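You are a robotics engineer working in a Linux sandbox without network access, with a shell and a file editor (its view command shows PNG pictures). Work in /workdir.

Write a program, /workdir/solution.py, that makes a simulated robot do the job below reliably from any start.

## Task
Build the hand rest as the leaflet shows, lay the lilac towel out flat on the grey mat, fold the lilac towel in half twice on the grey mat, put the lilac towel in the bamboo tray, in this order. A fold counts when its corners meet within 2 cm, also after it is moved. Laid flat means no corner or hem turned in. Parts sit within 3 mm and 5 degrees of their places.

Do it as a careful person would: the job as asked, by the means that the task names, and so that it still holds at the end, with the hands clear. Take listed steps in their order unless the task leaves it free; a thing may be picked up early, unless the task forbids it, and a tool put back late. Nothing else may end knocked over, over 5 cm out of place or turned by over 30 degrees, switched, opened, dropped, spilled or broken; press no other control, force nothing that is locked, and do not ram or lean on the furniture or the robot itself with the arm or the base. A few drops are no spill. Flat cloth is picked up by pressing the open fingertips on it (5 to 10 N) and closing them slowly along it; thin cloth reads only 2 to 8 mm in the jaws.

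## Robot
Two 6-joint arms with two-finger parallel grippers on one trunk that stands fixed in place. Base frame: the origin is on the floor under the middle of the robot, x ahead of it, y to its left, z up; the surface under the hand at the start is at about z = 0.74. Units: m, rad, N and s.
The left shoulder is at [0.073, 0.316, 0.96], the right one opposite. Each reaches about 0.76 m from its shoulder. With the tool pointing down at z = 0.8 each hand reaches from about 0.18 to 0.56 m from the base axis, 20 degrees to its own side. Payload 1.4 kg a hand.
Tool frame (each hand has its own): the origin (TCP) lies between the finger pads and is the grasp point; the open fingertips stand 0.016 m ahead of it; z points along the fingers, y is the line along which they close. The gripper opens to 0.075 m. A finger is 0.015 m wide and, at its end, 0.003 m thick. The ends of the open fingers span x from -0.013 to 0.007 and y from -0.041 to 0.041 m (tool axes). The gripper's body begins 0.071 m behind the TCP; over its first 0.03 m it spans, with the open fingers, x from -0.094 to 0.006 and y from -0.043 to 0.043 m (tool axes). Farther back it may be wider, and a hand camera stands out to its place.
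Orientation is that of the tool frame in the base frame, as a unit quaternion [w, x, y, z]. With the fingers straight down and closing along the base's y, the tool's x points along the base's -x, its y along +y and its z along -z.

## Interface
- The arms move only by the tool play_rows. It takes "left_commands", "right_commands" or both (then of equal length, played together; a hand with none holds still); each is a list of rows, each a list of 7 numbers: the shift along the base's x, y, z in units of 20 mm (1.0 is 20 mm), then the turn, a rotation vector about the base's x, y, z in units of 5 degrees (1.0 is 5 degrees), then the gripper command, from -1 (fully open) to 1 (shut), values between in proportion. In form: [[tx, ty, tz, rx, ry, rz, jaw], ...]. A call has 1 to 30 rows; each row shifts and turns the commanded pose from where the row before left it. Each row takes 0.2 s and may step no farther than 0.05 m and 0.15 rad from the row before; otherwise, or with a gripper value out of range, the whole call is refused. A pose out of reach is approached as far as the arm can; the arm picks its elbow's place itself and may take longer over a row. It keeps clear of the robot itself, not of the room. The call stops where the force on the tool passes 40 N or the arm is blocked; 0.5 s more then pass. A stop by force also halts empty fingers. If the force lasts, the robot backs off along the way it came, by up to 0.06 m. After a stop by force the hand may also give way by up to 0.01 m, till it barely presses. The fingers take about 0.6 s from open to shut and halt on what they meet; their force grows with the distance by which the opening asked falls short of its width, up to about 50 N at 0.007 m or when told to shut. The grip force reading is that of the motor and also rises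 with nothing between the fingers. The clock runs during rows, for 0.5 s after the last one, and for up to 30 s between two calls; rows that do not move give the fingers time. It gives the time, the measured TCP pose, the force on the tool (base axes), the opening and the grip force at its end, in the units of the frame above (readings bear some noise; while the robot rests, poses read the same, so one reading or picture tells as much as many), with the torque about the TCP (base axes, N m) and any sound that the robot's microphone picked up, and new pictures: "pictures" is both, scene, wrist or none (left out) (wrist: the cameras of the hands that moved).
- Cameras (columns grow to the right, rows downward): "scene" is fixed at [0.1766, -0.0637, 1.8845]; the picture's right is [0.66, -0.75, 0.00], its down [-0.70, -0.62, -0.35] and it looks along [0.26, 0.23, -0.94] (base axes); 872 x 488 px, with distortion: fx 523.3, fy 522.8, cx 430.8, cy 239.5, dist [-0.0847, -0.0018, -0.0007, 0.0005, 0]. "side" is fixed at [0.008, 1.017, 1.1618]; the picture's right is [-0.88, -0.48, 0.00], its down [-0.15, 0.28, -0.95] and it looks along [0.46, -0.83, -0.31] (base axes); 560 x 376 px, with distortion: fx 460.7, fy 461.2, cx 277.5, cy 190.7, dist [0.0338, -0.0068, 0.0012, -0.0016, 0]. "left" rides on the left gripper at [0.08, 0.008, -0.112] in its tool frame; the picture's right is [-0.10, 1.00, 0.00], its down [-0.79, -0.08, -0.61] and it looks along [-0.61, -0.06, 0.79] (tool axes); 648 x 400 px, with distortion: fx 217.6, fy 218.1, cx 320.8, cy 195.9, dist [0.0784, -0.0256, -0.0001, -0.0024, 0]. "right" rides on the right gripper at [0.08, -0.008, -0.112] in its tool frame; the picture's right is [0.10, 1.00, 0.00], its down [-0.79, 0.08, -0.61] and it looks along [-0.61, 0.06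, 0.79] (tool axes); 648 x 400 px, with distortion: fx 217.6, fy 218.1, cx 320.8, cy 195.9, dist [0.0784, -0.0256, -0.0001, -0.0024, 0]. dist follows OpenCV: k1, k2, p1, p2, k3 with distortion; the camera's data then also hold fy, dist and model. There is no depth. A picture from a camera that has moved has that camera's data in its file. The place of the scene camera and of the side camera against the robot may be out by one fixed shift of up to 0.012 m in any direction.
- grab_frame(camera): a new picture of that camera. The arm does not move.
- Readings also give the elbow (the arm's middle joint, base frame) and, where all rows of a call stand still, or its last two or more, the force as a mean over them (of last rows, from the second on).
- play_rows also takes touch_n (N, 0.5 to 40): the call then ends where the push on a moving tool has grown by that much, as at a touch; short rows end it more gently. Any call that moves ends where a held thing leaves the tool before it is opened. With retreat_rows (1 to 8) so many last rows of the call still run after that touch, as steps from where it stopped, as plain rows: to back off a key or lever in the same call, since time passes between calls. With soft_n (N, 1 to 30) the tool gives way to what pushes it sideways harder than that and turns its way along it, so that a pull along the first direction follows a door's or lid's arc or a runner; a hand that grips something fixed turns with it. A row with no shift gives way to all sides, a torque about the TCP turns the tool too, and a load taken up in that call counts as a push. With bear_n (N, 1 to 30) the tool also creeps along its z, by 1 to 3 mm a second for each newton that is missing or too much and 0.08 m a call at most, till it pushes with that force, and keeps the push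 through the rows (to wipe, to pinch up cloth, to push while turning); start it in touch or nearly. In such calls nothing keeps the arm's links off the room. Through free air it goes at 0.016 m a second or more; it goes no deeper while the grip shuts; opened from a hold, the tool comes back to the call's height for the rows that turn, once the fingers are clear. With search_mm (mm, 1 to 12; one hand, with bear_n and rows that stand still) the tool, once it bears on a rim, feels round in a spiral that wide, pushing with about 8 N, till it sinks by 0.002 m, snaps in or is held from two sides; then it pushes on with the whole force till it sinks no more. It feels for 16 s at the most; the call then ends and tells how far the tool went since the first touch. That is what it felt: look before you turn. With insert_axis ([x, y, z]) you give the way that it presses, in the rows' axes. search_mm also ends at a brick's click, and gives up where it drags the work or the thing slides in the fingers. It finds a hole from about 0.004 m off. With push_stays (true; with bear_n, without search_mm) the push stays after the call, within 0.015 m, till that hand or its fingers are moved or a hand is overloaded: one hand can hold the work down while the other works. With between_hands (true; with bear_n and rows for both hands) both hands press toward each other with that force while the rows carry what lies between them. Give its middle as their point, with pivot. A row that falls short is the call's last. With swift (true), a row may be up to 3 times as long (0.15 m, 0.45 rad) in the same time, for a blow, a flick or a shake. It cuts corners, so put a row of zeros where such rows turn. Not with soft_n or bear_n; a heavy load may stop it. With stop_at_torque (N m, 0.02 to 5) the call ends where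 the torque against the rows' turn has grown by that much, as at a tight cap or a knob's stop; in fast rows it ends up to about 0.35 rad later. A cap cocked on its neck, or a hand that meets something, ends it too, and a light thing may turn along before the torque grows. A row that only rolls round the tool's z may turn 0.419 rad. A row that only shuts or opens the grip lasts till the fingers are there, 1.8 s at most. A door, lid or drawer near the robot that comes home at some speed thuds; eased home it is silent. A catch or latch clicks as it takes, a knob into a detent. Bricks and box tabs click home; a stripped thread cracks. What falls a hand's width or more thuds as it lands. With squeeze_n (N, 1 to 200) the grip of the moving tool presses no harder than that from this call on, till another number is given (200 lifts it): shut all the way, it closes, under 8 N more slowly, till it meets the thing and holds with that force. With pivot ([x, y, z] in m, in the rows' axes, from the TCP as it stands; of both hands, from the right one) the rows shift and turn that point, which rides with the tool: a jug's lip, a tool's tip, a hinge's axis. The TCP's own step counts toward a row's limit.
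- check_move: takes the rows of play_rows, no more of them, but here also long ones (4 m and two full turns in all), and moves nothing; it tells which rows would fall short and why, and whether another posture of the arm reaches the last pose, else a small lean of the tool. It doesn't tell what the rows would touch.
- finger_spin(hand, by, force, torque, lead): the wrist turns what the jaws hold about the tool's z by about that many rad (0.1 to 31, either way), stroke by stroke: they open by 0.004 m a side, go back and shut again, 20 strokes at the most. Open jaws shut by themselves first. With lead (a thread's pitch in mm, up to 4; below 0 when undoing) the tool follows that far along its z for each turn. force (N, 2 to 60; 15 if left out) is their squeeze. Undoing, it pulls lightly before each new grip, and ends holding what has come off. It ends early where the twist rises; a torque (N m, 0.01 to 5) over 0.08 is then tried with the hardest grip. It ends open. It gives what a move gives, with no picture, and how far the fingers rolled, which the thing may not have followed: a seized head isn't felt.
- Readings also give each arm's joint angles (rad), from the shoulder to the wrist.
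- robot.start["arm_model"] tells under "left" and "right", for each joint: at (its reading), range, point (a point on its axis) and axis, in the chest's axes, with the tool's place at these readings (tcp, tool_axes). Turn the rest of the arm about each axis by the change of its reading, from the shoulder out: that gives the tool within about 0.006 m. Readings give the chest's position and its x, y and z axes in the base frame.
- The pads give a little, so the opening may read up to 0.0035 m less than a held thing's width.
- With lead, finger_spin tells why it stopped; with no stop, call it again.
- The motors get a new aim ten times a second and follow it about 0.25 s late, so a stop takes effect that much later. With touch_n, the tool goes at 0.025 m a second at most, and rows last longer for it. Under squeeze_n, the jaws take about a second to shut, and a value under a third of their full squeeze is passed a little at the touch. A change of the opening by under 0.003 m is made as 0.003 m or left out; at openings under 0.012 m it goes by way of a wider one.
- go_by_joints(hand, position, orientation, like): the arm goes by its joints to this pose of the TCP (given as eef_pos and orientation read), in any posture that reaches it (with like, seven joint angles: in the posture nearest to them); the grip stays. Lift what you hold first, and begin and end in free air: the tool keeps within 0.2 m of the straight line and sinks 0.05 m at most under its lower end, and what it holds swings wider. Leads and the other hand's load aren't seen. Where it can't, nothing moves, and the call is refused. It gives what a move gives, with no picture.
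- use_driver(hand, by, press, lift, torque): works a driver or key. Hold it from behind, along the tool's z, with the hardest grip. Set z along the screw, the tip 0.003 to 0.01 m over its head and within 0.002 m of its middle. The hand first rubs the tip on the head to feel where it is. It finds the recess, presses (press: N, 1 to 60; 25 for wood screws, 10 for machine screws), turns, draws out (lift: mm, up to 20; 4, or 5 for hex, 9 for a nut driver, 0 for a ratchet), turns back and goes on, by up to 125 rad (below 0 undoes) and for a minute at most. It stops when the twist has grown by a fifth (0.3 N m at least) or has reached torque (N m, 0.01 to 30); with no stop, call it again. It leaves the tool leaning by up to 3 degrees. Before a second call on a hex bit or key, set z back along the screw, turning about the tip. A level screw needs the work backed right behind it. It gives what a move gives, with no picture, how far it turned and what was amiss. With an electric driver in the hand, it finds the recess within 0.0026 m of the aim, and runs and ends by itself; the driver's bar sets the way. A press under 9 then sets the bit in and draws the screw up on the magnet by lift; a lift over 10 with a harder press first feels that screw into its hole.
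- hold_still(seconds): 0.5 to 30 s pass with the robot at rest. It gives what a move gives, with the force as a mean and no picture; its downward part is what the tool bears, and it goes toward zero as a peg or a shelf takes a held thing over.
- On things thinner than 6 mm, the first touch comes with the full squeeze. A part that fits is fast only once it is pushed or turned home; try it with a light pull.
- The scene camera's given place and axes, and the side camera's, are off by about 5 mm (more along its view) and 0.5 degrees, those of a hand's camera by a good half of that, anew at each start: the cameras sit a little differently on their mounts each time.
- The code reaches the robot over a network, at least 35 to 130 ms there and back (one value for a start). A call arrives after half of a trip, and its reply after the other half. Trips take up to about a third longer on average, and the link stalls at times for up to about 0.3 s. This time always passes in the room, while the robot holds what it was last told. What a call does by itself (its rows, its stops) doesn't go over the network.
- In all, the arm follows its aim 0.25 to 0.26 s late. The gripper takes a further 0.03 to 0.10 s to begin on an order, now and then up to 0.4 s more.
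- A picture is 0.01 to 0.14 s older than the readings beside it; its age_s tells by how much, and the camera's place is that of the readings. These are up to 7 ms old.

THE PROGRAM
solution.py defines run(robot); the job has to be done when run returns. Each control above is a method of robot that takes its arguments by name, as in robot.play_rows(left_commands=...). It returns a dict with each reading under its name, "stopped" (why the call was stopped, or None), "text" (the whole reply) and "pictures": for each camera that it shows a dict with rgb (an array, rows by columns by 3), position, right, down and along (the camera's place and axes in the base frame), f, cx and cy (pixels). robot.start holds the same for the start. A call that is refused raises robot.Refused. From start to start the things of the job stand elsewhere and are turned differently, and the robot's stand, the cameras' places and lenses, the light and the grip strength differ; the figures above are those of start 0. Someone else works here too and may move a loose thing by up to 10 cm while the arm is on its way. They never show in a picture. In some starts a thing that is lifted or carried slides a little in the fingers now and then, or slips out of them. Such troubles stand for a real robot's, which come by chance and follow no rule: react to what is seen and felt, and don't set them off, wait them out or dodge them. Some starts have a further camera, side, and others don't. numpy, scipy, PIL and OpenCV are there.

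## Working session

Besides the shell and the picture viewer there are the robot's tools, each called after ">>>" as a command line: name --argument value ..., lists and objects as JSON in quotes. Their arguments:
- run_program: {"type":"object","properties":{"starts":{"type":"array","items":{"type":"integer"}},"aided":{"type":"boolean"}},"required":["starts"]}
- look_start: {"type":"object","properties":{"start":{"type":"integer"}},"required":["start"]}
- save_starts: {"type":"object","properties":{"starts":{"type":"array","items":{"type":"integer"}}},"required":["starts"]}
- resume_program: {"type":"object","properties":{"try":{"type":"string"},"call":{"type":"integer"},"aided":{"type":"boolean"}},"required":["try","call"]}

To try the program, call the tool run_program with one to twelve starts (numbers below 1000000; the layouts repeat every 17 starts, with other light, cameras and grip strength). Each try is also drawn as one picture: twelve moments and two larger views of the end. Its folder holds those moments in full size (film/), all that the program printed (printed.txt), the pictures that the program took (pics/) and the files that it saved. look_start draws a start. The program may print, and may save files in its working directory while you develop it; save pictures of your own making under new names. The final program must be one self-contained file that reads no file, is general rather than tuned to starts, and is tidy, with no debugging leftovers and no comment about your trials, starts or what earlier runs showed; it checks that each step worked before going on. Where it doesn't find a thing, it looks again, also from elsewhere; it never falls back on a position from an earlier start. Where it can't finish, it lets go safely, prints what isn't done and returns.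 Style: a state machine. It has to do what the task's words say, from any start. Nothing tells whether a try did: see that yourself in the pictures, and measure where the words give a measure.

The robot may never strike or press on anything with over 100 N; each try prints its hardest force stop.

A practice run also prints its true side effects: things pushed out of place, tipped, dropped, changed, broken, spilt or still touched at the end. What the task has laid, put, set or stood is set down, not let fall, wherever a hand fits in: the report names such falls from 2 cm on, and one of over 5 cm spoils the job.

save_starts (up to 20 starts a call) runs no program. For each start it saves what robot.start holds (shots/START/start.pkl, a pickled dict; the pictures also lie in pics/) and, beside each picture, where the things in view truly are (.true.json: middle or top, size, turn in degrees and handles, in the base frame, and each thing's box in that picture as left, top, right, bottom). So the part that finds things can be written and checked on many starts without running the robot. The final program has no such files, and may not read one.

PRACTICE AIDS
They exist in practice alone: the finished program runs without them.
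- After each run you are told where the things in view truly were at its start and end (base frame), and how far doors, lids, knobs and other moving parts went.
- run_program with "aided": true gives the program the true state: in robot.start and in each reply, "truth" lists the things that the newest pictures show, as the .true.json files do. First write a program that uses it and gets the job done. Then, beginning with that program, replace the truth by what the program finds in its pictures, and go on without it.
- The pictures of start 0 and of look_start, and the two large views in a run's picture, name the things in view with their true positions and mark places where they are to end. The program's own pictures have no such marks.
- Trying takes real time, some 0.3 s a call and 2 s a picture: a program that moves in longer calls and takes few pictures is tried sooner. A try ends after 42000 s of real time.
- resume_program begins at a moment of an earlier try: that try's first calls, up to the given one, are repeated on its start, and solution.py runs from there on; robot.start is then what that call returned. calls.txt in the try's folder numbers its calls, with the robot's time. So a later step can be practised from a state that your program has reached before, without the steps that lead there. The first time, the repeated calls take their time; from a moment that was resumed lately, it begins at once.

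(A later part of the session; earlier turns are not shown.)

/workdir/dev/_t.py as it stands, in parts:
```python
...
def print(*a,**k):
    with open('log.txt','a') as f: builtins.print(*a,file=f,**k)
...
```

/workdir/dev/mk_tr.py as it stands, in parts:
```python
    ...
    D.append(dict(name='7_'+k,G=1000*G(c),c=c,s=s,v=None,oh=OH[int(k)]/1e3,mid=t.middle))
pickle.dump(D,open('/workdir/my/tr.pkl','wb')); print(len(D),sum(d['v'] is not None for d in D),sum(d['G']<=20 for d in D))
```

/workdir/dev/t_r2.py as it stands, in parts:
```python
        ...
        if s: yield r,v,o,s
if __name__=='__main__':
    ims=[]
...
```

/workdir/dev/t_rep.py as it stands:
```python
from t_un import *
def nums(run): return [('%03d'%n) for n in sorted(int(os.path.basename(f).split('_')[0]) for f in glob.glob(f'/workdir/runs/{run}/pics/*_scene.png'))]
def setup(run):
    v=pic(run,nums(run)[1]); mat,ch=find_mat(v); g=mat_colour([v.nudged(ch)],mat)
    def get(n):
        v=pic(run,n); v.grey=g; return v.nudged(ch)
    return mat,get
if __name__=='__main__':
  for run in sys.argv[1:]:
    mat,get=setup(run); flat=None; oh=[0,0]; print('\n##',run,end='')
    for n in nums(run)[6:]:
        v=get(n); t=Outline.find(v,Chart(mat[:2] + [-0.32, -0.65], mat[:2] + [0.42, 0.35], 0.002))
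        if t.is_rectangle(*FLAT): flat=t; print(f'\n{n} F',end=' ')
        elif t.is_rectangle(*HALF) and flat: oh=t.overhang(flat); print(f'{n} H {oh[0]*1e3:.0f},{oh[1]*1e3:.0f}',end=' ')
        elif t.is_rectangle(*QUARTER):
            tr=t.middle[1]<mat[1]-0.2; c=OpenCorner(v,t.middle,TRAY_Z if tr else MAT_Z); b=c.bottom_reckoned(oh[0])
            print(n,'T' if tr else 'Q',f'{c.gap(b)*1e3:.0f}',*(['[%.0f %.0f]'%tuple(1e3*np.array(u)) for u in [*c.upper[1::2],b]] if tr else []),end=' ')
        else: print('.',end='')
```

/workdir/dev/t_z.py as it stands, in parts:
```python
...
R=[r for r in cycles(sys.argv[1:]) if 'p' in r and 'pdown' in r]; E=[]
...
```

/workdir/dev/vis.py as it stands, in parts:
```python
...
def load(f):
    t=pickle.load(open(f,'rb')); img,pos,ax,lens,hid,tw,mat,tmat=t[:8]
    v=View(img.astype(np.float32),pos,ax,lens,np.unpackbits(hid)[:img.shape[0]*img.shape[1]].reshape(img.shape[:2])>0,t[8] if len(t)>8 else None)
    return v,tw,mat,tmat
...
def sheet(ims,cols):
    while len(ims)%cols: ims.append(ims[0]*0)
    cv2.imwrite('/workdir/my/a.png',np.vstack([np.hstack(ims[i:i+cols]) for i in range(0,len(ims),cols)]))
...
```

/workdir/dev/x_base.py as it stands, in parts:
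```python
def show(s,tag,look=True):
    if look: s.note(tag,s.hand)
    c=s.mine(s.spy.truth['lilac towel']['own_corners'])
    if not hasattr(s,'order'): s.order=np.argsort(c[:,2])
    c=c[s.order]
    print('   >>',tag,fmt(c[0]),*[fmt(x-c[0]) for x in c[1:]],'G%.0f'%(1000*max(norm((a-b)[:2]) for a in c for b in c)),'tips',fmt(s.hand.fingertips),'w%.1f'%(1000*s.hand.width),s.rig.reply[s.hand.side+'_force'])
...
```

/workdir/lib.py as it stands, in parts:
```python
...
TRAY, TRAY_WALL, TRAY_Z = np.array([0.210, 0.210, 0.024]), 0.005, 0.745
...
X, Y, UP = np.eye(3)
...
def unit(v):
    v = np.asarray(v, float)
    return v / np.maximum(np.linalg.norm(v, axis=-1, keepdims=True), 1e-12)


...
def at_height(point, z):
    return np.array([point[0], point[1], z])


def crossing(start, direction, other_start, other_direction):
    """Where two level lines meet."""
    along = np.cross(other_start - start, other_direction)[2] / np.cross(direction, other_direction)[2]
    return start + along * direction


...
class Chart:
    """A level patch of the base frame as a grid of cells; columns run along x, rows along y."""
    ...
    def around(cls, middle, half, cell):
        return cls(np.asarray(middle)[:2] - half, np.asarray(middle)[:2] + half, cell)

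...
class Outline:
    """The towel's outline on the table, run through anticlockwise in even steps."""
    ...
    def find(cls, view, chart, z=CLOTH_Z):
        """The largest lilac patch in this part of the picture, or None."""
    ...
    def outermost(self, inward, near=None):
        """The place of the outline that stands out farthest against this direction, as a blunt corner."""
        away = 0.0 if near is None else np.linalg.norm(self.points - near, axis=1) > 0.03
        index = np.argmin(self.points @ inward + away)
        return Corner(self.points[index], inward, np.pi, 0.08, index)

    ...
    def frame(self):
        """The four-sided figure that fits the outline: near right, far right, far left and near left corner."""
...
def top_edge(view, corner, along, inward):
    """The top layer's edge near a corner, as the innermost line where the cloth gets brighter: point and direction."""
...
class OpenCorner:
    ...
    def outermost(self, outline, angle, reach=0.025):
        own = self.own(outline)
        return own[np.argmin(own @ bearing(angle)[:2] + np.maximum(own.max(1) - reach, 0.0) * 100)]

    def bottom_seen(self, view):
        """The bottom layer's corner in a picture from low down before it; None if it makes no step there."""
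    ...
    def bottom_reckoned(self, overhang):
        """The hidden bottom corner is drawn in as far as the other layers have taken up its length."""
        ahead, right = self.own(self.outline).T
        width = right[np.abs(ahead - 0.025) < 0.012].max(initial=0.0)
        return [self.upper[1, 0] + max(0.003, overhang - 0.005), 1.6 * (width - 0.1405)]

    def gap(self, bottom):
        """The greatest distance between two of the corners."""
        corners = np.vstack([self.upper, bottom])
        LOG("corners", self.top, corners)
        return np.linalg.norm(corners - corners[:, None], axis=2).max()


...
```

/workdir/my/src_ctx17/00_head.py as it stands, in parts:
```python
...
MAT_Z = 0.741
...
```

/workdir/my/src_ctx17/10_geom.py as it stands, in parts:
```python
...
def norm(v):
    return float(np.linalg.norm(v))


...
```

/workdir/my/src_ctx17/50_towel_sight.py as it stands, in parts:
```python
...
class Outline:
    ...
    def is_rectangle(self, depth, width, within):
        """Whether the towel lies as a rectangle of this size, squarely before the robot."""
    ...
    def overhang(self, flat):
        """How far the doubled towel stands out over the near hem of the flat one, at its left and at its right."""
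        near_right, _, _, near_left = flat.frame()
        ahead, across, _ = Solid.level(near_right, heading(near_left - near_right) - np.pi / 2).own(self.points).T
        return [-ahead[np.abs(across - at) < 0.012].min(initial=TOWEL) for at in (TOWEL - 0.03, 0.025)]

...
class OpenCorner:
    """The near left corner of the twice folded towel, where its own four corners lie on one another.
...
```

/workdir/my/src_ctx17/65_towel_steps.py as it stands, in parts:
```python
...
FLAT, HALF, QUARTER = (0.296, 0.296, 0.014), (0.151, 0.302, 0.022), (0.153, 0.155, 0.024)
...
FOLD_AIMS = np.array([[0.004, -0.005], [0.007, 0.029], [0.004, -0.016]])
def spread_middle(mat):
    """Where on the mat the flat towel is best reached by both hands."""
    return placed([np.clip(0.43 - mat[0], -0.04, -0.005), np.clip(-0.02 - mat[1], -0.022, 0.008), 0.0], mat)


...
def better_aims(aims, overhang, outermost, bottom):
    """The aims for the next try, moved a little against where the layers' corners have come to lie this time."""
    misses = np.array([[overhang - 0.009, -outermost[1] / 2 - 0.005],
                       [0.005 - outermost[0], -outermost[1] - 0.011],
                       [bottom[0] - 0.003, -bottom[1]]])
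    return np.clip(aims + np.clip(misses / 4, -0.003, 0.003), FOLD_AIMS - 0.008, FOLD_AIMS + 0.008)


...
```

```bash
cd /workdir/dev && cat > t_tr.py <<'E'
from vis import *
import lib
D=pickle.load(open('/workdir/my/tr.pkl','rb'))
for d in D:
    for k in 'sv':
        if d[k]: d[k].image=d[k].image.astype(np.float32)
class OC(OpenCorner):
    def __init__(self, view, middle, level, mode, angles, reach=0.025):
        self.level, self.outline = level, Outline.find(view, Chart.around(middle, 0.14, 0.001), level + 0.011)
        near_right, _, far_left, near_left = self.outline.frame()
        self.ahead, self.right = ahead, right = unit(far_left - near_left), unit(near_right - near_left)
        self.top = at_height(near_left + 0.01 * (ahead + right), level + 0.023)
        for _ in range(3):
            self.top = crossing(*top_edge(view, self.top, ahead, right), *top_edge(view, self.top, right, ahead))
        self.skew=ahead@right; self.a0,self.r0=ahead,right
    def setup(self,mode,angles,reach=0.025,shift=0.0015):
        self.ahead,self.right=self.a0,self.r0
        if mode==1: self.right=np.cross(self.ahead,UP)
        if mode==2: self.ahead=unit(self.a0+np.cross(UP,self.r0)); self.right=np.cross(self.ahead,UP)
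        rounded = [self.outermost(self.outline, angle,reach) for angle in angles]
        self.upper = np.vstack([[0.0, 0.0], np.array(rounded) - [0.0, shift]])
if __name__=='__main__':
  real=Outline.find; cache={}
  for d in D: d['oc']=OC(d['s'],d['mid'],TRAY_Z,0,0)
  def cached(view,chart,z): 
    k=(id(view),z)
    if k not in cache: cache[k]=real(view,chart,z)
    return cache[k]
  Outline.find=staticmethod(cached)
  print('skew',np.percentile([d['oc'].skew for d in D],[5,25,50,75,95]))
  Gs=np.array([d['G'] for d in D]); out={}
  for var in [(0,(0.25,.785,1.3)),(1,(0.25,.785,1.3)),(2,(0.25,.785,1.3)),(1,(0.25,.785,1.2)),(1,(0.35,.785,1.25)),(0,(0.25,.785,1.35)),(0,(0.25,.785,1.4)),(1,(0.25,.785,1.3),0.03),(1,(0.25,.785,1.3),0.02)]:
    E=[]
    for d in D:
        oc=d['oc']; oc.setup(*var); b=oc.bottom_seen(d['v']) if d['v'] else None
        E.append(1e3*oc.gap(b or oc.bottom_reckoned(d['oh']))+(3.3 if b else 5))
    E=np.array(E); bad=np.sort(E[Gs>20.4]); good=E[Gs<=20.4]; out[var]=E
    print(var,'r %.2f'%np.corrcoef(E,Gs)[0,1],'bad',bad[:6].round(1),'good accepted below those',[(good<b).sum() for b in bad[:6]],'at20',(good<20).sum(),len(good))
  E=out[(1,(0.25,.785,1.3))]; E0=out[(0,(0.25,.785,1.3))]
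  for k in np.argsort(E0):
      if Gs[k]>20.4 and min(E[k],E0[k])<24: print(k,D[k]['name'],round(Gs[k]),E0[k].round(1),E[k].round(1),D[k]['v'] is not None,(1e3*(D[k]['c']-D[k]['c'][3])[:3,:2]).round().ravel())
E
python3 t_tr.py
```

```text
skew [0.004 0.056 0.086 0.121 0.165]
(0, (0.25, 0.785, 1.3)) r 0.25 bad [17.6 18.  19.  20.2 21.4 22. ] good accepted below those [np.int64(12), np.int64(13), np.int64(16), np.int64(28), np.int64(36), np.int64(39)] at20 27 75
(1, (0.25, 0.785, 1.3)) r 0.27 bad [16.1 17.8 21.9 22.5 23.2 23.5] good accepted below those [np.int64(4), np.int64(11), np.int64(37), np.int64(41), np.int64(43), np.int64(46)] at20 20 75
(2, (0.25, 0.785, 1.3)) r 0.26 bad [16.9 17.  17.8 20.7 21.8 24.2] good accepted below those [np.int64(6), np.int64(6), np.int64(8), np.int64(25), np.int64(33), np.int64(46)] at20 21 75
(1, (0.25, 0.785, 1.2)) r 0.27 bad [16.1 17.8 20.7 21.8 22.5 22.8] good accepted below those [np.int64(7), np.int64(15), np.int64(32), np.int64(41), np.int64(46), np.int64(46)] at20 28 75
(1, (0.35, 0.785, 1.25)) r 0.27 bad [16.1 17.8 20.7 21.8 22.5 22.8] good accepted below those [np.int64(5), np.int64(14), np.int64(32), np.int64(39), np.int64(45), np.int64(45)] at20 27 75
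(0, (0.25, 0.785, 1.35)) r 0.26 bad [17.6 18.  20.2 22.  22.7 23.3] good accepted below those [np.int64(12), np.int64(12), np.int64(23), np.int64(37), np.int64(40), np.int64(43)] at20 22 75
(0, (0.25, 0.785, 1.4)) r 0.26 bad [18.  18.3 21.2 22.  22.7 23.6] good accepted below those [np.int64(11), np.int64(12), np.int64(24), np.int64(30), np.int64(33), np.int64(41)] at20 18 75
(1, (0.25, 0.785, 1.3), 0.03) r 0.27 bad [16.1 17.8 21.9 22.5 23.2 23.5] good accepted below those [np.int64(4), np.int64(11), np.int64(37), np.int64(41), np.int64(43), np.int64(46)] at20 20 75
(1, (0.25, 0.785, 1.3), 0.02) r 0.26 bad [16.1 17.8 21.9 22.5 23.2 23.5] good accepted below those [np.int64(4), np.int64(11), np.int64(37), np.int64(41), np.int64(43), np.int64(46)] at20 20 75
51 80_53 25 17.6 16.1 False [  4. -22.   2.  -4.  -3.   2.]
43 80_50 21 18.0 17.8 False [10. 10. 13. 16. -4. 12.]
118 7_177 27 19.0 33.1 False [-3. 13. -1. 15. 14. 23.]
96 82_87 22 20.2 21.9 True [ 2.  9. -2. 17.  8. 21.]
52 80_54 31 21.4 23.2 False [20.  7. 27. 15. -2. 12.]
109 93_153 21 22.0 22.5 True [ 0. 16. -3. 18.  6. 20.]
71 81_67 22 23.3 23.6 True [-1. -5.  5.  9. -2. 17.]
45 80_50 26 27.4 23.5 False [18.  4. 21. 15. -2. 14.]
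73 81_68 22 29.0 23.9 True [ 5. -6.  7. -1. -3. 14.]
```

```bash
cd /workdir/dev && cat > t_tr2.py <<'E'
from t_tr import *
np.set_printoptions(precision=0)
A=[]
for k,d in enumerate(D):
    oc=OC(d['s'],d['mid'],TRAY_Z,0,0); oc.setup(1,(0.25,.785,1.3)); b=oc.bottom_seen(d['v']) if d['v'] else None
    br=oc.bottom_reckoned(d['oh']); E=1e3*oc.gap(b or br); ax=np.array([oc.ahead,oc.right]); c=d['c']; o=np.argsort(c[:,2]) if d['name'][0]=='7' and d['name'][1]=='_' else [0,1,2,3]
    t=1e3*(c[o]-c[o[3]])@ax.T; te=1e3*(oc.top-c[o[3]])@ax.T
    A.append(dict(k=k,name=d['name'],G=d['G'],E=E,t=t,te=te,up=1e3*oc.upper,b=None if b is None else 1e3*np.array(b),br=1e3*np.array(br),has=d['v'] is not None,z=c[o,2]))
pickle.dump(A,open('/workdir/my/tr2.pkl','wb'))
f=lambda v:'%3d%4d'%tuple(np.round(v))
for a in sorted(A,key=lambda a:a['E']):
    if a['G']<=19.4 and a['E']>17.5: print(a['k'],a['name'],'G%.0f E%.0f'%(a['G'],a['E']),'true',*[f(x)+',' for x in a['t'][:3]],'| est',f(a['b'])+'s' if a['b'] is not None else f(a['br'])+('r' if a['has'] else '-'),f(a['up'][1]),',',f(a['up'][3]),'| top err',f(a['te']))
E
python3 t_tr2.py
```

```text
31 79_43 G14 E18 true   0  -3,   2  -6,   0 -14, | est   2   2-  -1  -2 ,   8 -15 | top err   0   1
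89 82_83 G16 E18 true   4  -2,   4 -10,   1 -16, | est   0  -4s   2 -11 ,   8 -16 | top err   2   1
62 81_59 G18 E18 true   5  11,  12  -6,  -2   0, | est   4  10s   2   1 ,  14  -6 | top err  -1   0
32 79_44 G17 E18 true  -3  -8,  -3 -11,   0 -17, | est  -1  -9-  -4  -5 ,   6 -17 | top err  -1   0
58 80_56 G17 E18 true   5  -7,   7 -15,   1 -16, | est   6 -11-   3 -11 ,   8 -17 | top err   1   1
93 82_86 G16 E19 true  -1   0,  -3 -10,   1 -16, | est  -4   0s  -2 -10 ,   5 -16 | top err   1   2
27 79_42 G11 E19 true  -9   0, -10  -6,  -1  -4, | est  -2  -4- -12  -2 ,   1 -15 | top err   0   4
81 81_73 G16 E19 true   0  -8,  -1 -13,   4 -15, | est  -2 -12s   0  -7 ,  10 -16 | top err   2   0
50 80_52 G15 E19 true  -9   2,  -5 -12,  -3 -12, | est  -1  -5-  -8   2 ,   4 -13 | top err  -1   1
86 82_78 G17 E19 true   4  -8,   4 -14,   5 -17, | est   1  -8s   4  -4 ,  12 -15 | top err   1  -2
114 7_173 G17 E20 true   3 -16,  10  -3,  15  -8, | est   6  -9-   3 -13 ,   8 -18 | top err  -6   7
72 81_67 G19 E20 true   4   4,   9  -4,   0 -14, | est   6   6r   0  -8 ,   5 -13 | top err   1  -1
67 81_64 G16 E20 true   6  -4,   7 -13,   6 -15, | est   3  -7s   6  -8 ,  13 -15 | top err   0   1
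60 80_57 G16 E20 true   3  -3,   3 -14,   3 -16, | est   8 -15-   5 -12 ,  10 -17 | top err   0   3
85 82_78 G18 E21 true   4   8,  -4  -5,   0 -10, | est   5  12r  -7  -2 ,   2  -9 | top err   4   0
104 93_136 G18 E21 true   1 -12,   5 -17,  -1 -13, | est   5 -13s   3 -10 ,  11 -18 | top err  -2   1
95 82_86 G15 E22 true  -6  -4,  -4 -15,  -1 -15, | est  -7 -10s  -3 -10 ,  11 -19 | top err   0   3
26 79_42 G19 E23 true -11  -6, -13 -10,   0 -19, | est   0  -8-  -9  -9 ,   9 -21 | top err  -1   1
122 7_181 G17 E23 true   5  -2, -10  -7,   1 -17, | est  -1  -2-  -8  -3 ,   8 -19 | top err   6  18
111 05_166 G15 E24 true   5   0,   6  -9,   4 -14, | est   7  10-   3  -9 ,   9 -13 | top err   4  -1
41 80_48 G14 E25 true   5   7,   4  -2,   2  -7, | est   5  18-   2  -1 ,   8  -6 | top err   2   0
28 79_42 G19 E25 true -11   0, -14   1,  -3 -15, | est  -9  -6- -12   2 ,   1 -19 | top err   1   1
100 82_91 G17 E25 true  -3 -11,  -2 -17,   1 -14, | est   4 -16s   5 -16 ,  12 -22 | top err  -7   4
20 79_39 G19 E26 true  -8  -8,  -2 -12,   0 -19, | est  -7 -13- -10 -13 ,   7 -25 | top err   2   6
38 80_46 G19 E26 true  -2  -5,  -5 -12,  -3 -19, | est   6  -7-   3  -9 ,  13 -23 | top err  -6   0
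103 93_136 G16 E29 true   2  -9,  -2 -14,   3 -16, | est  25 -15s   5 -15 ,   9 -19 | top err  -3   1
110 04_164 G15 E38 true   6   5,  10  -6,  10  -9, | est   5 -32-   2 -21 ,  15 -35 | top err   3  25
4 74_23 G19 E93 true  -7   1, -15  12, -13  14, | est  13 -81r  -4  10 ,  -4  10 | top err  -3 -71
6 74_28 G18 E233 true   4  -1,  -6   5, -14   2, | est -60-225r -68 -98 , -68 -98 | top err  73  34
```

```bash
cd /workdir/dev && cat > t_tr3.py <<'E'
import pickle,numpy as np
np.set_printoptions(precision=1,suppress=True,linewidth=200)
A=[a for a in pickle.load(open('/workdir/my/tr2.pkl','rb')) if a['E']<60 and not a['name'].startswith('74')]
G=np.array([a['G'] for a in A]); ang=np.array([.25,.785,1.3])
def gap(c): return np.linalg.norm(c-c[:,None],axis=2).max()
def est(a,rho,sh,bs=(0,0)):
    up=a['up'].copy(); up[1:]-=np.array(rho)*np.c_[1-np.cos(ang),1-np.sin(ang)]; up[1:]+=sh
    return gap(np.vstack([up,a['b']+bs if a['b'] is not None else a['br']]))
seen=np.array([a['b'] is not None for a in A]); has=np.array([a['has'] for a in A]); print(len(A),seen.sum(),has.sum(),(G<=20.4).sum())
for rho,sh in [((0,0),(0,0)),((4,0),(0,0)),((7,0),(0,0)),((9,0),(0,0)),((7,3),(0,0)),((7,7),(0,0)),((7,0),(0,1)),((9,0),(0,1)),((7,4),(0,1)),((7,0),(-1,1))]:
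    E=np.array([est(a,rho,sh) for a in A]); r=E-G; M=E+np.where(seen,0,1.7)
    bad=np.sort(M[G>20.4]); good=M[G<=20.4]
    print(rho,sh,'seen err',np.percentile(r[seen],[0,5,25,50,75,95]),'reck',np.percentile(r[~seen],[0,5,25,50,75,95]),'\n     bad',bad[:7],[int((good<b).sum()) for b in bad[:7]],'at 17,17.5,18:',[int((good<b).sum()) for b in (17,17.5,18)])
E=np.array([est(a,(7,0),(0,0)) for a in A])
for k in np.argsort(E):
    if has[k] and E[k]<23: print('%s%s %.0f/%.0f'%('' if seen[k] else 'r','',E[k],G[k]),end='; ')
E
python3 t_tr3.py
```

```text
115 35 48 72
(0, 0) (0, 0) seen err [-3.9 -2.4 -0.2  1.9  3.5  7.2] reck [-13.9  -7.2  -1.2   2.    5.3   9.2] 
     bad [12.8 14.5 18.6 19.9 20.2 20.6 20.9] [2, 10, 37, 43, 46, 47, 48] at 17,17.5,18: [23, 27, 29]
(4, 0) (0, 0) seen err [-4.8 -3.5 -1.2  0.8  2.   5.9] reck [-14.   -7.4  -1.5   1.1   4.2   8.9] 
     bad [12.9 14.9 17.6 18.6 20.  20.7 20.7] [5, 17, 35, 38, 48, 50, 52] at 17,17.5,18: [30, 34, 36]
(7, 0) (0, 0) seen err [-5.3 -4.1 -1.6 -0.1  1.2  5.2] reck [-14.7  -6.8  -1.8   0.9   3.6   8.8] 
     bad [13.4 15.6 17.2 17.8 20.1 20.2 20.8] [13, 24, 36, 37, 53, 53, 55] at 17,17.5,18: [33, 36, 37]
(9, 0) (0, 0) seen err [-5.4 -4.4 -2.  -0.4  0.9  4.9] reck [-15.1  -6.3  -1.6   1.    3.5   8.9] 
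     bad [13.9 16.2 17.1 17.5 19.1 20.4 20.8] [16, 28, 33, 35, 43, 50, 56] at 17,17.5,18: [33, 35, 38]
(7, 3) (0, 0) seen err [-5.2 -4.  -1.5 -0.2  1.3  5.3] reck [-14.6  -6.7  -1.7   0.6   3.1   8.9] 
     bad [13.5 15.7 17.3 17.9 20.2 20.3 20.9] [14, 24, 37, 38, 53, 53, 55] at 17,17.5,18: [33, 37, 38]
(7, 7) (0, 0) seen err [-5.  -3.9 -1.   0.1  1.5  5.5] reck [-12.7  -6.5  -1.6   0.6   3.    9.1] 
     bad [14.7 15.9 17.5 19.9 20.4 20.7 21.1] [18, 24, 35, 45, 52, 52, 54] at 17,17.5,18: [33, 35, 37]
(7, 0) (0, 1) seen err [-6.3 -5.1 -2.6 -1.1  0.3  4.3] reck [-15.7  -7.7  -2.8   0.2   3.3   8. ] 
     bad [12.4 14.7 16.2 16.9 19.1 19.6 19.8] [13, 22, 35, 36, 52, 53, 55] at 17,17.5,18: [36, 40, 42]
(9, 0) (0, 1) seen err [-6.4 -5.4 -2.9 -1.3 -0.1  3.9] reck [-16.   -7.1  -2.5   0.4   2.8   8. ] 
     bad [13.  15.4 16.1 16.5 18.4 19.4 19.8] [15, 28, 33, 35, 45, 50, 55] at 17,17.5,18: [37, 41, 43]
(7, 4) (0, 1) seen err [-6.1 -5.  -2.3 -1.1  0.4  4.4] reck [-15.6  -7.6  -2.6  -0.1   2.1   7.9] 
     bad [12.6 14.8 16.4 17.  19.3 19.7 19.9] [14, 23, 35, 38, 53, 53, 55] at 17,17.5,18: [38, 40, 42]
(7, 0) (-1, 1) seen err [-6.4 -5.2 -2.7 -1.1  0.2  4.1] reck [-16.   -7.4  -2.4   0.3   3.    8. ] 
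     bad [12.8 15.1 16.1 16.6 18.8 19.3 19.8] [15, 26, 35, 36, 48, 50, 56] at 17,17.5,18: [36, 41, 41]
r 9/11; r 11/13; r 12/18;  12/15;  12/15;  13/12;  13/14;  13/13;  13/17;  13/14;  13/13; r 14/18;  14/11;  14/16;  15/17;  15/15; r 15/14;  16/20;  16/18;  16/17;  16/16; r 16/13;  17/16;  17/16;  17/16;  17/22; r 19/21;  19/18; r 19/22;  20/20;  20/15; r 20/22;  20/21;  21/20; r 21/19;  21/19;  21/22;  21/19;  21/23; r 22/18; 
```

```bash
cd /workdir/dev && cat > t_rep2.py <<'E'
from t_rep import *
from t_tr import OC
ang=np.array([.25,.785,1.3]); R=[]
for run in sys.argv[1:]:
    mat,get=setup(run); flat=None; oh=None; print('\n##',run,end=''); aims=FOLD_AIMS.copy()
    ns=nums(run)[6:]; prev=''
    for i,n in enumerate(ns):
        v=get(n); t=Outline.find(v,Chart(mat[:2] + [-0.32, -0.65], mat[:2] + [0.42, 0.35], 0.002))
        if t.is_rectangle(*FLAT): flat=t; oh=None; print(f'\n{n}',' '.join('%2.0f'%x for x in 1e3*(aims-FOLD_AIMS).ravel()),end=' | '); r=dict(run=run,n=n,aims=aims.copy(),flat=t.frame()); R.append(r)
        elif t.is_rectangle(*HALF) and flat and oh is None: oh=t.overhang(flat); print(f'H {oh[0]*1e3:.0f},{oh[1]*1e3:.0f}',end=' '); r['oh']=oh; r['hn']=n
        elif t.is_rectangle(*QUARTER) and oh:
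            tr=t.middle[1]<mat[1]-0.2; c=OpenCorner(v,t.middle,TRAY_Z if tr else MAT_Z); b=c.bottom_reckoned(oh[0])
            if tr: aims=better_aims(aims,oh[0],c.upper[-1],b)
            elif c.gap(b)>0.028: aims=(aims+better_aims(aims,oh[0],c.upper[-1],b))/2
            o=OC(v,t.middle,c.level,0,0); o.setup(1,ang); o.upper[1:]-=0.007*np.c_[1-np.cos(ang),1-np.sin(ang)]; b2=o.bottom_reckoned(oh[0])
            r['T' if tr else 'Q']=(n,o.gap(b2),o.upper,b2)
            if not tr: 
                hs=[os.path.basename(f) for k in range(int(n)-18,int(n)) for f in glob.glob(f'/workdir/runs/{run}/pics/{k:03d}_[lr]*.png')]; r['hand']=hs[-1].split('_')[1][0] if hs else '?'; print(r['hand'],end=' ')
            print('T' if tr else 'Q',f'{c.gap(b)*1e3:.0f}>{o.gap(b2)*1e3:.0f}',*(['[%.0f %.0f]'%tuple(1e3*np.array(u)) for u in [*o.upper[1::2],b2]] if tr or c.gap(b)>0.028 else []),end=' ')
        else: print('.',end='')
pickle.dump(R,open('/workdir/my/rep2_%s.pkl'%sys.argv[1],'wb'))
E
(python3 t_rep2.py 107_start173 107_start175 107_start183 107_start172 107_start174 > /tmp/a.txt 2>&1 &); python3 t_rep2.py 107_start180 107_start181; sleep 3; cat /tmp/a.txt
```

```text
## 107_start180......
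285  0  0  0  0  0  0 | H 10,12 r Q 27>26 T 27>25 [-8 12] [0 -8] [-3 17] ..
398  0 -0  0 -1 -1 -3 | H 4,24 ...
488  0 -0  0 -1 -1 -3 | H 11,11 r Q 21>16 T 23>21 [-8 -6] [6 -20] [-1 -5] ..
595  1  1 -1  1 -2 -3 | H 8,11 r Q 19>18 T 23>19 [-2 -1] [8 -17] [1 -11] ...
755  1  1 -2  2 -3 -1 | H 10,41 ..
839  1  1 -2  2 -3 -1 | H 14,14 r Q 22>23 T 23>18 [-6 2] [-1 -14] [2 3] ...
975  2  2 -2  2 -3 -2 | H 10,17 r Q 28>26 T 27>25 [-6 -3] [5 -13] [-1 12] ..
1094  2  2 -2  2 -4 -5 | H 7,13 r Q 27>23 T 21>20 [-5 -4] [9 -16] [-2 2] ..
1202  2  2 -4  3 -5 -7 | H 16,16 r Q 24>20 T 22>18 [-5 -2] [6 -17] [5 -1] ..
1310  3  3 -5  4 -4 -8 | H 16,13 r Q 30>24 [-8 -1] [13 -13] [3 -5] ...
1427  4  3 -6  4 -4 -7 | H 8,21 ...
1528  4  3 -6  4 -4 -7 | H 2,24 .....
1692  4  3 -6  4 -4 -7 | H 6,23 ....
1795  4  3 -6  4 -4 -7 | H 3,25 .......
1974  4  3 -6  4 -4 -7 | H 5,17 r Q 29>25 [-16 -2] [4 -12] [-13 6] ..
2060  4  3 -7  4 -6 -8 | ......
2187  4  3 -7  4 -6 -8 | H 7,20 ...
2296  4  3 -7  4 -6 -8 | H 7,48 .....
2419  4  3 -7  4 -6 -8 | H 8,21 r Q 38>26 [-5 14] [8 -8] [-2 4] T 34>30 [-7 9] [15 -12] [-4 5] 
## 107_start181.........
297  0  0  0  0  0  0 | .
349  0  0  0  0  0  0 | H 9,10 r Q 28>26 T 23>19 [-9 -10] [-0 -19] [-5 0] ...
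491 -0  1  0  2 -2 -1 | H 11,5 r Q 19>20 T 22>22 [-0 -12] [5 -21] [6 -2] .
604  0  2 -1  4 -1 -2 | H 3,9 r Q 34>31 [-1 -12] [19 -24] [2 -7] ..
703 -0  3 -2  5 -1 -1 | H 3,9 r Q 22>20 T 16>14 [-0 -9] [3 -13] [3 2] .
792 -2  3 -3  5 -1 -2 | H 12,5 r Q 18>16 T 19>20 [-0 -9] [1 -8] [6 10] ..
932 -1  3 -3  4 -0 -5 | H 15,10 r Q 18>15 T 21>20 [-0 -15] [6 -20] [10 -6] ..
1072  0  4 -4  6  1 -4 | H 8,15 r Q 26>24 T 27>24 [-7 -9] [-1 -15] [-3 8] ........
1336  0  4 -4  7 -0 -7 | H 2,12 r Q 26>25 T 21>20 [2 -10] [7 -11] [5 9] ..
1443 -2  4 -6  7  0 -8 | H 6,10 r Q 20>20 T 20>22 [-15 -16] [-14 -16] [-12 -5] .
1543 -2  5 -3  8 -3 -7 | H 2,6 r Q 35>32 [-2 -13] [18 -26] [1 -16] ? Q 23>22 ..
1690 -3  6 -4  8 -3 -5 | H 5,9 r Q 33>34 [-0 -7] [18 -29] [3 -4] ..
1789 -4  7 -6  8 -3 -6 | H 4,14 r Q 29>24 [-12 -4] [1 -15] [-9 7] ...
1896 -4  7 -6  8 -4 -7 | H 19,17 r Q 20>20 .
1978 -4  7 -6  8 -4 -7 | H 4,25 ..
2061 -4  7 -6  8 -4 -7 | H 5,22 ..
2144 -4  7 -6  8 -4 -7 | H 3,4 r Q 37>37 [-37 5] [-23 -18] [-34 3] ..
2232 -5  8 -5  8 -6 -7 | H 16,14 r Q 24>22 T 22>21 [2 1] [2 0] [13 17] ...
2369 -3  6 -5  5 -3 -8 | H 12,18 r Q 26>22 T 21>20 [-8 -8] [3 -20] [-1 -2] 
## 107_start173.........
303  0  0  0  0  0  0 | H 1,5 l Q 33>30 [-3 -2] [9 -23] [0 5] ..
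408 -1  1 -1  1 -0 -1 | H 15,30 ...
511 -1  1 -1  1 -0 -1 | H 21,22 ..
584 -1  1 -1  1 -0 -1 | H 3,22 ....
694 -1  1 -1  1 -0 -1 | H 11,5 l Q 27>24 T 20>20 [2 -15] [7 -19] [8 -10] .
783 -0  2 -2  3  1  0 | H 3,16 l Q 31>28 [-18 -3] [-15 -6] [-15 22] ..
873 -1  1 -1  2 -0 -1 | H 11,8 ..
966 -1  1 -1  2 -0 -1 | H 18,13 r Q 28>39 T 30>28 [5 -22] [8 -27] [19 -13] ..
1087  1  3 -3  5  3  2 | H 15,6 l Q 23>18 T 23>22 [1 -5] [6 -21] [11 -8] ..
1217  3  5 -5  7  5  3 | H 17,1 l Q 31>29 [5 -6] [8 -9] [17 18] ...
1346  4  5 -5  7  6  1 | H 0,36 ..
1419  4  5 -5  7  6  1 | H 9,17 l Q 25>23 T 27>24 [-11 -11] [-12 -10] [-7 13] .......
1644  4  5 -2  7  4 -2 | H 4,7 l Q 30>29 [-15 -11] [4 -23] [-12 1] ..
1744  3  5 -2  7  2 -2 | H 8,7 l Q 26>24 T 22>28 [9 -18] [16 -23] [12 -11] .
1845  3  6 -5  8  5 -1 | H 7,6 l Q 25>24 T 23>26 [0 -1] [17 -20] [3 -7] ..
1953  2  7 -7  8  5 -1 | H 26,23 ..
2038  2  7 -7  8  5 -1 | H 2,5 l Q 25>21 T 19>18 [2 -18] [3 -18] [5 -9] 
## 107_start175.....
243  0  0  0  0  0  0 | 
262  0  0  0  0  0  0 | H 4,7 r Q 37>37 [2 -16] [15 -33] [5 -12] .
335 -1  1 -2  1  0  1 | H 1,3 r Q 21>20 T 23>20 [-20 4] [-7 -10] [-17 0] ..
447 -3  1  1  1 -3  1 | H 15,8 r Q 23>19 T 15>16 [4 -8] [5 -8] [15 -6] .
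537 -1  1 -1  0  0  1 | H 2,13 r Q 26>24 T 28>26 [4 -1] [19 -17] [7 -14] ....
713 -3  2 -4  1  1  4 | H 8,8 r Q 24>22 T 20>15 [-1 -1] [6 -11] [2 4] .
802 -3  2 -5  1  1  2 | H 5,36 ...
887 -3  2 -5  1  1  2 | H 9,10 r Q 19>19 T 12>13 [-1 -11] [-2 -12] [2 -6] 
## 107_start183....
246  0  0  0  0  0  0 | H 10,5 r Q 26>25 T 20>21 [1 -12] [8 -19] [5 -8] .
341  0  1 -2  1  1  1 | H 4,17 r Q 26>20 T 25>22 [-6 5] [5 -14] [-3 5] ..
456 -1  1 -2  2 -1 -1 | H 4,9 r Q 26>23 T 15>13 [-4 -5] [1 -12] [-1 0] 
## 107_start172....
221  0  0  0  0  0  0 | H 10,13 r Q 21>20 T 14>14 [3 -11] [3 -10] [7 2] ..
349  0 -0 -0 -1  1 -2 | H 8,3 r Q 21>18 T 23>23 [6 -18] [7 -21] [9 -17] .
443 -0  1 -2  1  3  1 | H 6,16 r Q 22>20 T 16>15 [-10 -8] [-5 -14] [-7 -6] 
## 107_start174....
243  0  0  0  0  0  0 | 
264  0  0  0  0  0  0 | H 1,10 r Q 21>20 T 15>14 [-6 -9] [-5 -11] [-3 2] ..
390 -2  0  1  0 -1 -1 | H 7,10 r Q 24>23 T 19>18 [4 -11] [7 -16] [7 -14] ..
503 -2  1 -0  1 -0  2 | H 5,8 r Q 20>21 T 14>16 [-9 -12] [-3 -15] [-6 -5] 
```

```bash
cd /workdir && head -c 600 runs/107_start180/calls.txt; echo; cut -d' ' -f3- runs/107_start18[01]/calls.txt | sed 's/[-0-9.]\+/N/g' | sort | uniq -c | sort -rn | head -20 | cut -c1-220; sed -n 60,263p src/30_rig.py
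```

```text
1 3.8 s play_rows
2 3.8 s grab_frame
3 8.3 s play_rows
4 8.3 s grab_frame
5 11.3 s play_rows
6 11.3 s grab_frame
7 12.7 s play_rows
8 12.8 s grab_frame
9 16.9 s play_rows
10 17.0 s grab_frame
11 18.4 s play_rows
12 18.4 s grab_frame
13 20.2 s play_rows
14 20.2 s grab_frame
15 22.0 s play_rows
16 22.0 s grab_frame
17 25.4 s play_rows
18 25.4 s grab_frame
19 27.7 s play_rows
20 27.8 s grab_frame
21 28.9 s play_rows
22 29.0 s grab_frame
23 33.8 s play_rows
24 38.1 s play_rows
25 38.1 s grab_frame
26 41.1 s play_rows
27 41.1 s grab_frame
28 42.7 s play_rows
29 42.7 s grab_frame
30 46.9 s play_rows
   4030 s play_rows
    782 s grab_frame
        tcp = points[5] + tool @ WRIST_TO_TCP + errors[11:13] @ unit(np.diff(points[1:4], axis=0))
        tilt = turn([errors[9], errors[10], 0.0])
        tcp = SHOULDER[self.side] + errors[6:9] + tilt @ (tcp - SHOULDER[self.side])
        change = tilt @ tool @ self.read[1].T
        return tcp + change @ (position - self.read[0]), change @ axes


class Hand:
    """One arm: its calibration and its latest readings, as true poses."""

    def __init__(self, rig, side):
        self.rig, self.side = rig, side
        self.errors = np.zeros(len(ARM_SPREAD))
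        self.mount = np.zeros(6)
        self.opening = OPEN
        self.failed_grips = []

    def true_pose(self, position, axes):
        return Posture(self.side, position, axes).truly(self.errors, position, axes)

    def read_for(self, position, axes):
        """The reading at which the tool truly has this pose."""
        guess = position, axes
        for _ in range(3):
            there = self.true_pose(*guess)
            guess = guess[0] + position - there[0], axes @ there[1].T @ guess[1]
        return guess

    @property
    def pose(self):
        return Solid(*self.true_pose(*read_pose(self.rig.reply, self.side)))

    @property
    def position(self):
        return self.pose[0]

    @property
    def axes(self):
        return self.pose[1]

    @property
    def fingertips(self):
        position, axes = self.pose
        return position + TIP * axes[:, 2]

    @property
    def width(self):
        return float(self.rig.reply[self.side + "_width"])

    @property
    def holds(self):
        return self.opening == 0.0 and self.width > 0.0001

    def reaches(self, position, axes, margin=0.1, room=0.0):
        """Whether the arm gets to this pose within its joints' ranges and clear of the robot's own stand."""
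        position = position - self.errors[6:9]
        q, span = inverse(self.side, position, axes)
        q -= self.errors[:6]
        if span > 0.502 or np.any(q < JOINT_LOW + margin) or np.any(q > JOINT_HIGH - margin):
            return False
        hull, points = position + GRIPPER_HULL @ axes.T, position + hand_shape(0.05) @ axes.T
        in_stand = np.all(np.c_[hull[:, 0], np.abs(hull[:, 1]), hull[:, 2]] < STAND + room, axis=1)
        return not in_stand.any() and np.linalg.norm((points - SHOULDER[self.side])[:, :2], axis=1).min() > 0.08

    def leant(self, tips, axes, tilt):
        """The tool pose with the fingertips at a point, leant outward from these axes."""
        return tip_pose(tips, turn(-tilt * bearing(azimuth(self.side, tips) + np.pi / 2)) @ axes)

    def least_tilt(self, tips, axes):
        """How far the fingers must point outward (or inward, below zero) from these axes to reach the point."""
        return next((tilt for tilt in sorted(np.arange(-0.45, 1.3, 0.025), key=abs)
                     if self.reaches(*self.leant(tips, axes, tilt), room=0.014)), np.inf)

    def route(self, points, orientations):
        """Poses with the fingertips at the points, each leant outward as far as it and its neighbours need."""
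        tilts = np.array([self.least_tilt(*step) for step in zip(points, orientations)])
        if np.inf in tilts:
            raise Trouble("the way is out of the %s hand's reach" % self.side)
        tilts = np.where(tilts < -0.01, tilts, ndimage.maximum_filter1d(tilts, 3))
        return [self.leant(*step) for step in zip(points, orientations, tilts)]

    def corrected(self, view, reply):
        """A picture of this hand's camera with its true pose, and with the gripper blanked out."""
        position, axes = read_pose(reply, self.side)
        view = view.nudged(self.mount)
        hidden = np.zeros(view.hidden.shape, np.uint8)
        finger = FINGER + reply[self.side + "_width"] / 2 * Y
        for part in (finger, finger * [1, -1, 1], GRIPPER_BODY):
            pixels = np.clip(view.pixels(position + part @ axes.T), -2000, 2000)
            cv2.fillConvexPoly(hidden, cv2.convexHull(pixels.round().astype(np.int32)), 1)
        view = view.standing(*Posture(self.side, position, axes).truly(self.errors, view.position, view.axes))
        view.hidden = grown(hidden, 3)
        return view

    def look(self):
        return self.corrected(self.rig.grab(self.side), self.rig.reply)

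    def move(self, position, axes=None, **options):
        """Goes there in a straight line."""
        return self.rig.follow({self.side: [(position, self.axes if axes is None else axes)]}, **options)

    def settle(self, position, axes, within=0.0008):
        """Goes there and takes up what the soft joints leave over."""
        for _ in range(4):
            stopped = self.move(position, axes, speed=0.12, rest=1)
            if stopped or norm(self.position - position) < within:
                return stopped
        return None

    def over(self, position, axes):
        """The way up from a pose to where the hand clears everything, drawn in as far as the arm's reach asks."""
        way = [(position, axes)]
        for z in np.linspace(position[2], TRAVEL_Z, 4)[1:] if position[2] < TRAVEL_Z - 0.01 else []:
            position = at_height(position, z)
            while not self.reaches(position, axes, 0.05) and norm((position - SHOULDER[self.side])[:2]) > 0.36:
                position = position - 0.005 * bearing(azimuth(self.side, position))
            way.append((position, axes))
        return way

    def way_to(self, position, axes):
        """Up, across and down to the pose."""
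        up, down = self.over(*self.pose), self.over(position, axes)[::-1]
        return up[1:] + self.swing(*down[0], up[-1]) + down[1:]

    def travel(self, position, axes):
        if self.rig.follow({self.side: self.way_to(position, axes)}):
            raise Trouble("the %s hand was stopped on its way" % self.side)

    def swing(self, position, axes, start=None):
        """The way there that turns each joint evenly."""
        start, end = inverse(self.side, *(start or self.pose))[0], inverse(self.side, position, axes)[0]
        count = 1 + int(np.abs(end - start).max() / 0.25)
        return [forward(self.side, start + (end - start) * k / count) for k in range(1, count)] + [(position, axes)]

    def grip(self, opening, rows=1, **options):
        """Takes the jaws to this opening over so many rows."""
        steps = np.linspace(max(self.opening, self.width) if opening < self.opening else self.width, opening, rows + 1)
        self.opening = opening
        return self.rig.play({self.side: [row_for(0 * X, 0 * X, w) for w in steps[1:]]}, **options)


def row_for(shift, spin, opening):
    """One row of play_rows from a shift (m), a rotation vector (rad) and the jaws' opening (m)."""
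    return np.r_[shift / 0.02, spin / np.radians(5), np.clip(1 - 2 * opening / OPEN, -1, 1)].tolist()


class Rig:
    """The robot, moved and seen through its calibration."""

    def __init__(self, robot):
        self.robot, self.reply = robot, robot.start
        self.hands = {side: Hand(self, side) for side in SIDES}
        self.left, self.right = self.hands["left"], self.hands["right"]
        self.scene_change = np.zeros(6)
        self.greys = {}

    def grab(self, camera):
        view = View.of(self.robot.grab_frame(camera=camera)["pictures"][camera])
        view.grey = self.greys.get(camera)
        return view

    def scene(self):
        return self.grab("scene").nudged(self.scene_change)

    def play(self, rows, **options):
        """Plays rows for one hand or both; gives the reason if that stopped early."""
        count = len(next(iter(rows.values())))
        size = int(np.ceil(count / np.ceil(count / 30)))
        for first in range(0, count, size):
            part = {side + "_commands": some[first:first + size] for side, some in rows.items()}
            self.reply = self.robot.play_rows(**part, **options)
            if self.reply["stopped"]:
                return self.reply["stopped"]
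            if "out of reach" in self.reply["text"]:
                return "out of reach"
        return None

    def follow(self, routes, speed=0.22, rest=0, **options):
        """Moves the hands together through their lists of poses, then rests for some rows."""
        legs = max(len(route) for route in routes.values())
        now = {side: read_pose(self.reply, side) for side in routes}
        rows = {side: [] for side in routes}
        for leg in range(legs):
            steps = {}
            for side, route in routes.items():
                goal = self.hands[side].read_for(*route[min(leg, len(route) - 1)])
                steps[side] = goal[0] - now[side][0], turn_between(now[side][1], goal[1])
                now[side] = goal
            count = 1 + int(max(max(norm(shift) / (0.2 * speed), norm(spin) / 0.14) for shift, spin in steps.values()))
            for side, (shift, spin) in steps.items():
                rows[side] += [row_for(shift / count, spin / count, self.hands[side].opening)] * count
        for side in routes:
            rows[side] += [row_for(0 * X, 0 * X, self.hands[side].opening)] * rest
        return self.play(rows, **options)

    def park(self, *hands):
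        """Swings the hands up and out to their sides, clear of the table and of the scene camera's view."""
        for _ in range(3):
            places = {hand: (PARK * [1, SIGN[hand.side], 1], tool_axes(1.3 * SIGN[hand.side]))
                      for hand in hands or self.hands.values()}
            routes = {hand.side: hand.way_to(*place) for hand, place in places.items()
                      if norm(hand.position - place[0]) > 0.04}
            if not routes or not self.follow(routes):
                return
```

```bash
cd /workdir/dev && cat > t_hs.py <<'E'
from t_rep import *
ims=[]
for run,ns in [('107_start180','305 417 614 774 994 1446 1547 1711 1814 2315'),('107_start173','429 531 604 1366 1973'),('107_start181','1997 2080'),('107_start175','821')]:
    mat,get=setup(run)
    for n in ns.split():
        v=get(n); ims.append(show(v,Chart.around(spread_middle(mat)-[0.06,0,0],0.19,0.001),None,260,0.75,tag=run[-3:]+' '+n)[30:230]); cv2.putText(ims[-1],run[-3:]+' '+n,(3,14),0,0.45,(0,255,0),1)
sheet(ims,6)
E
python3 t_hs.py
```

```text
(no output)
```

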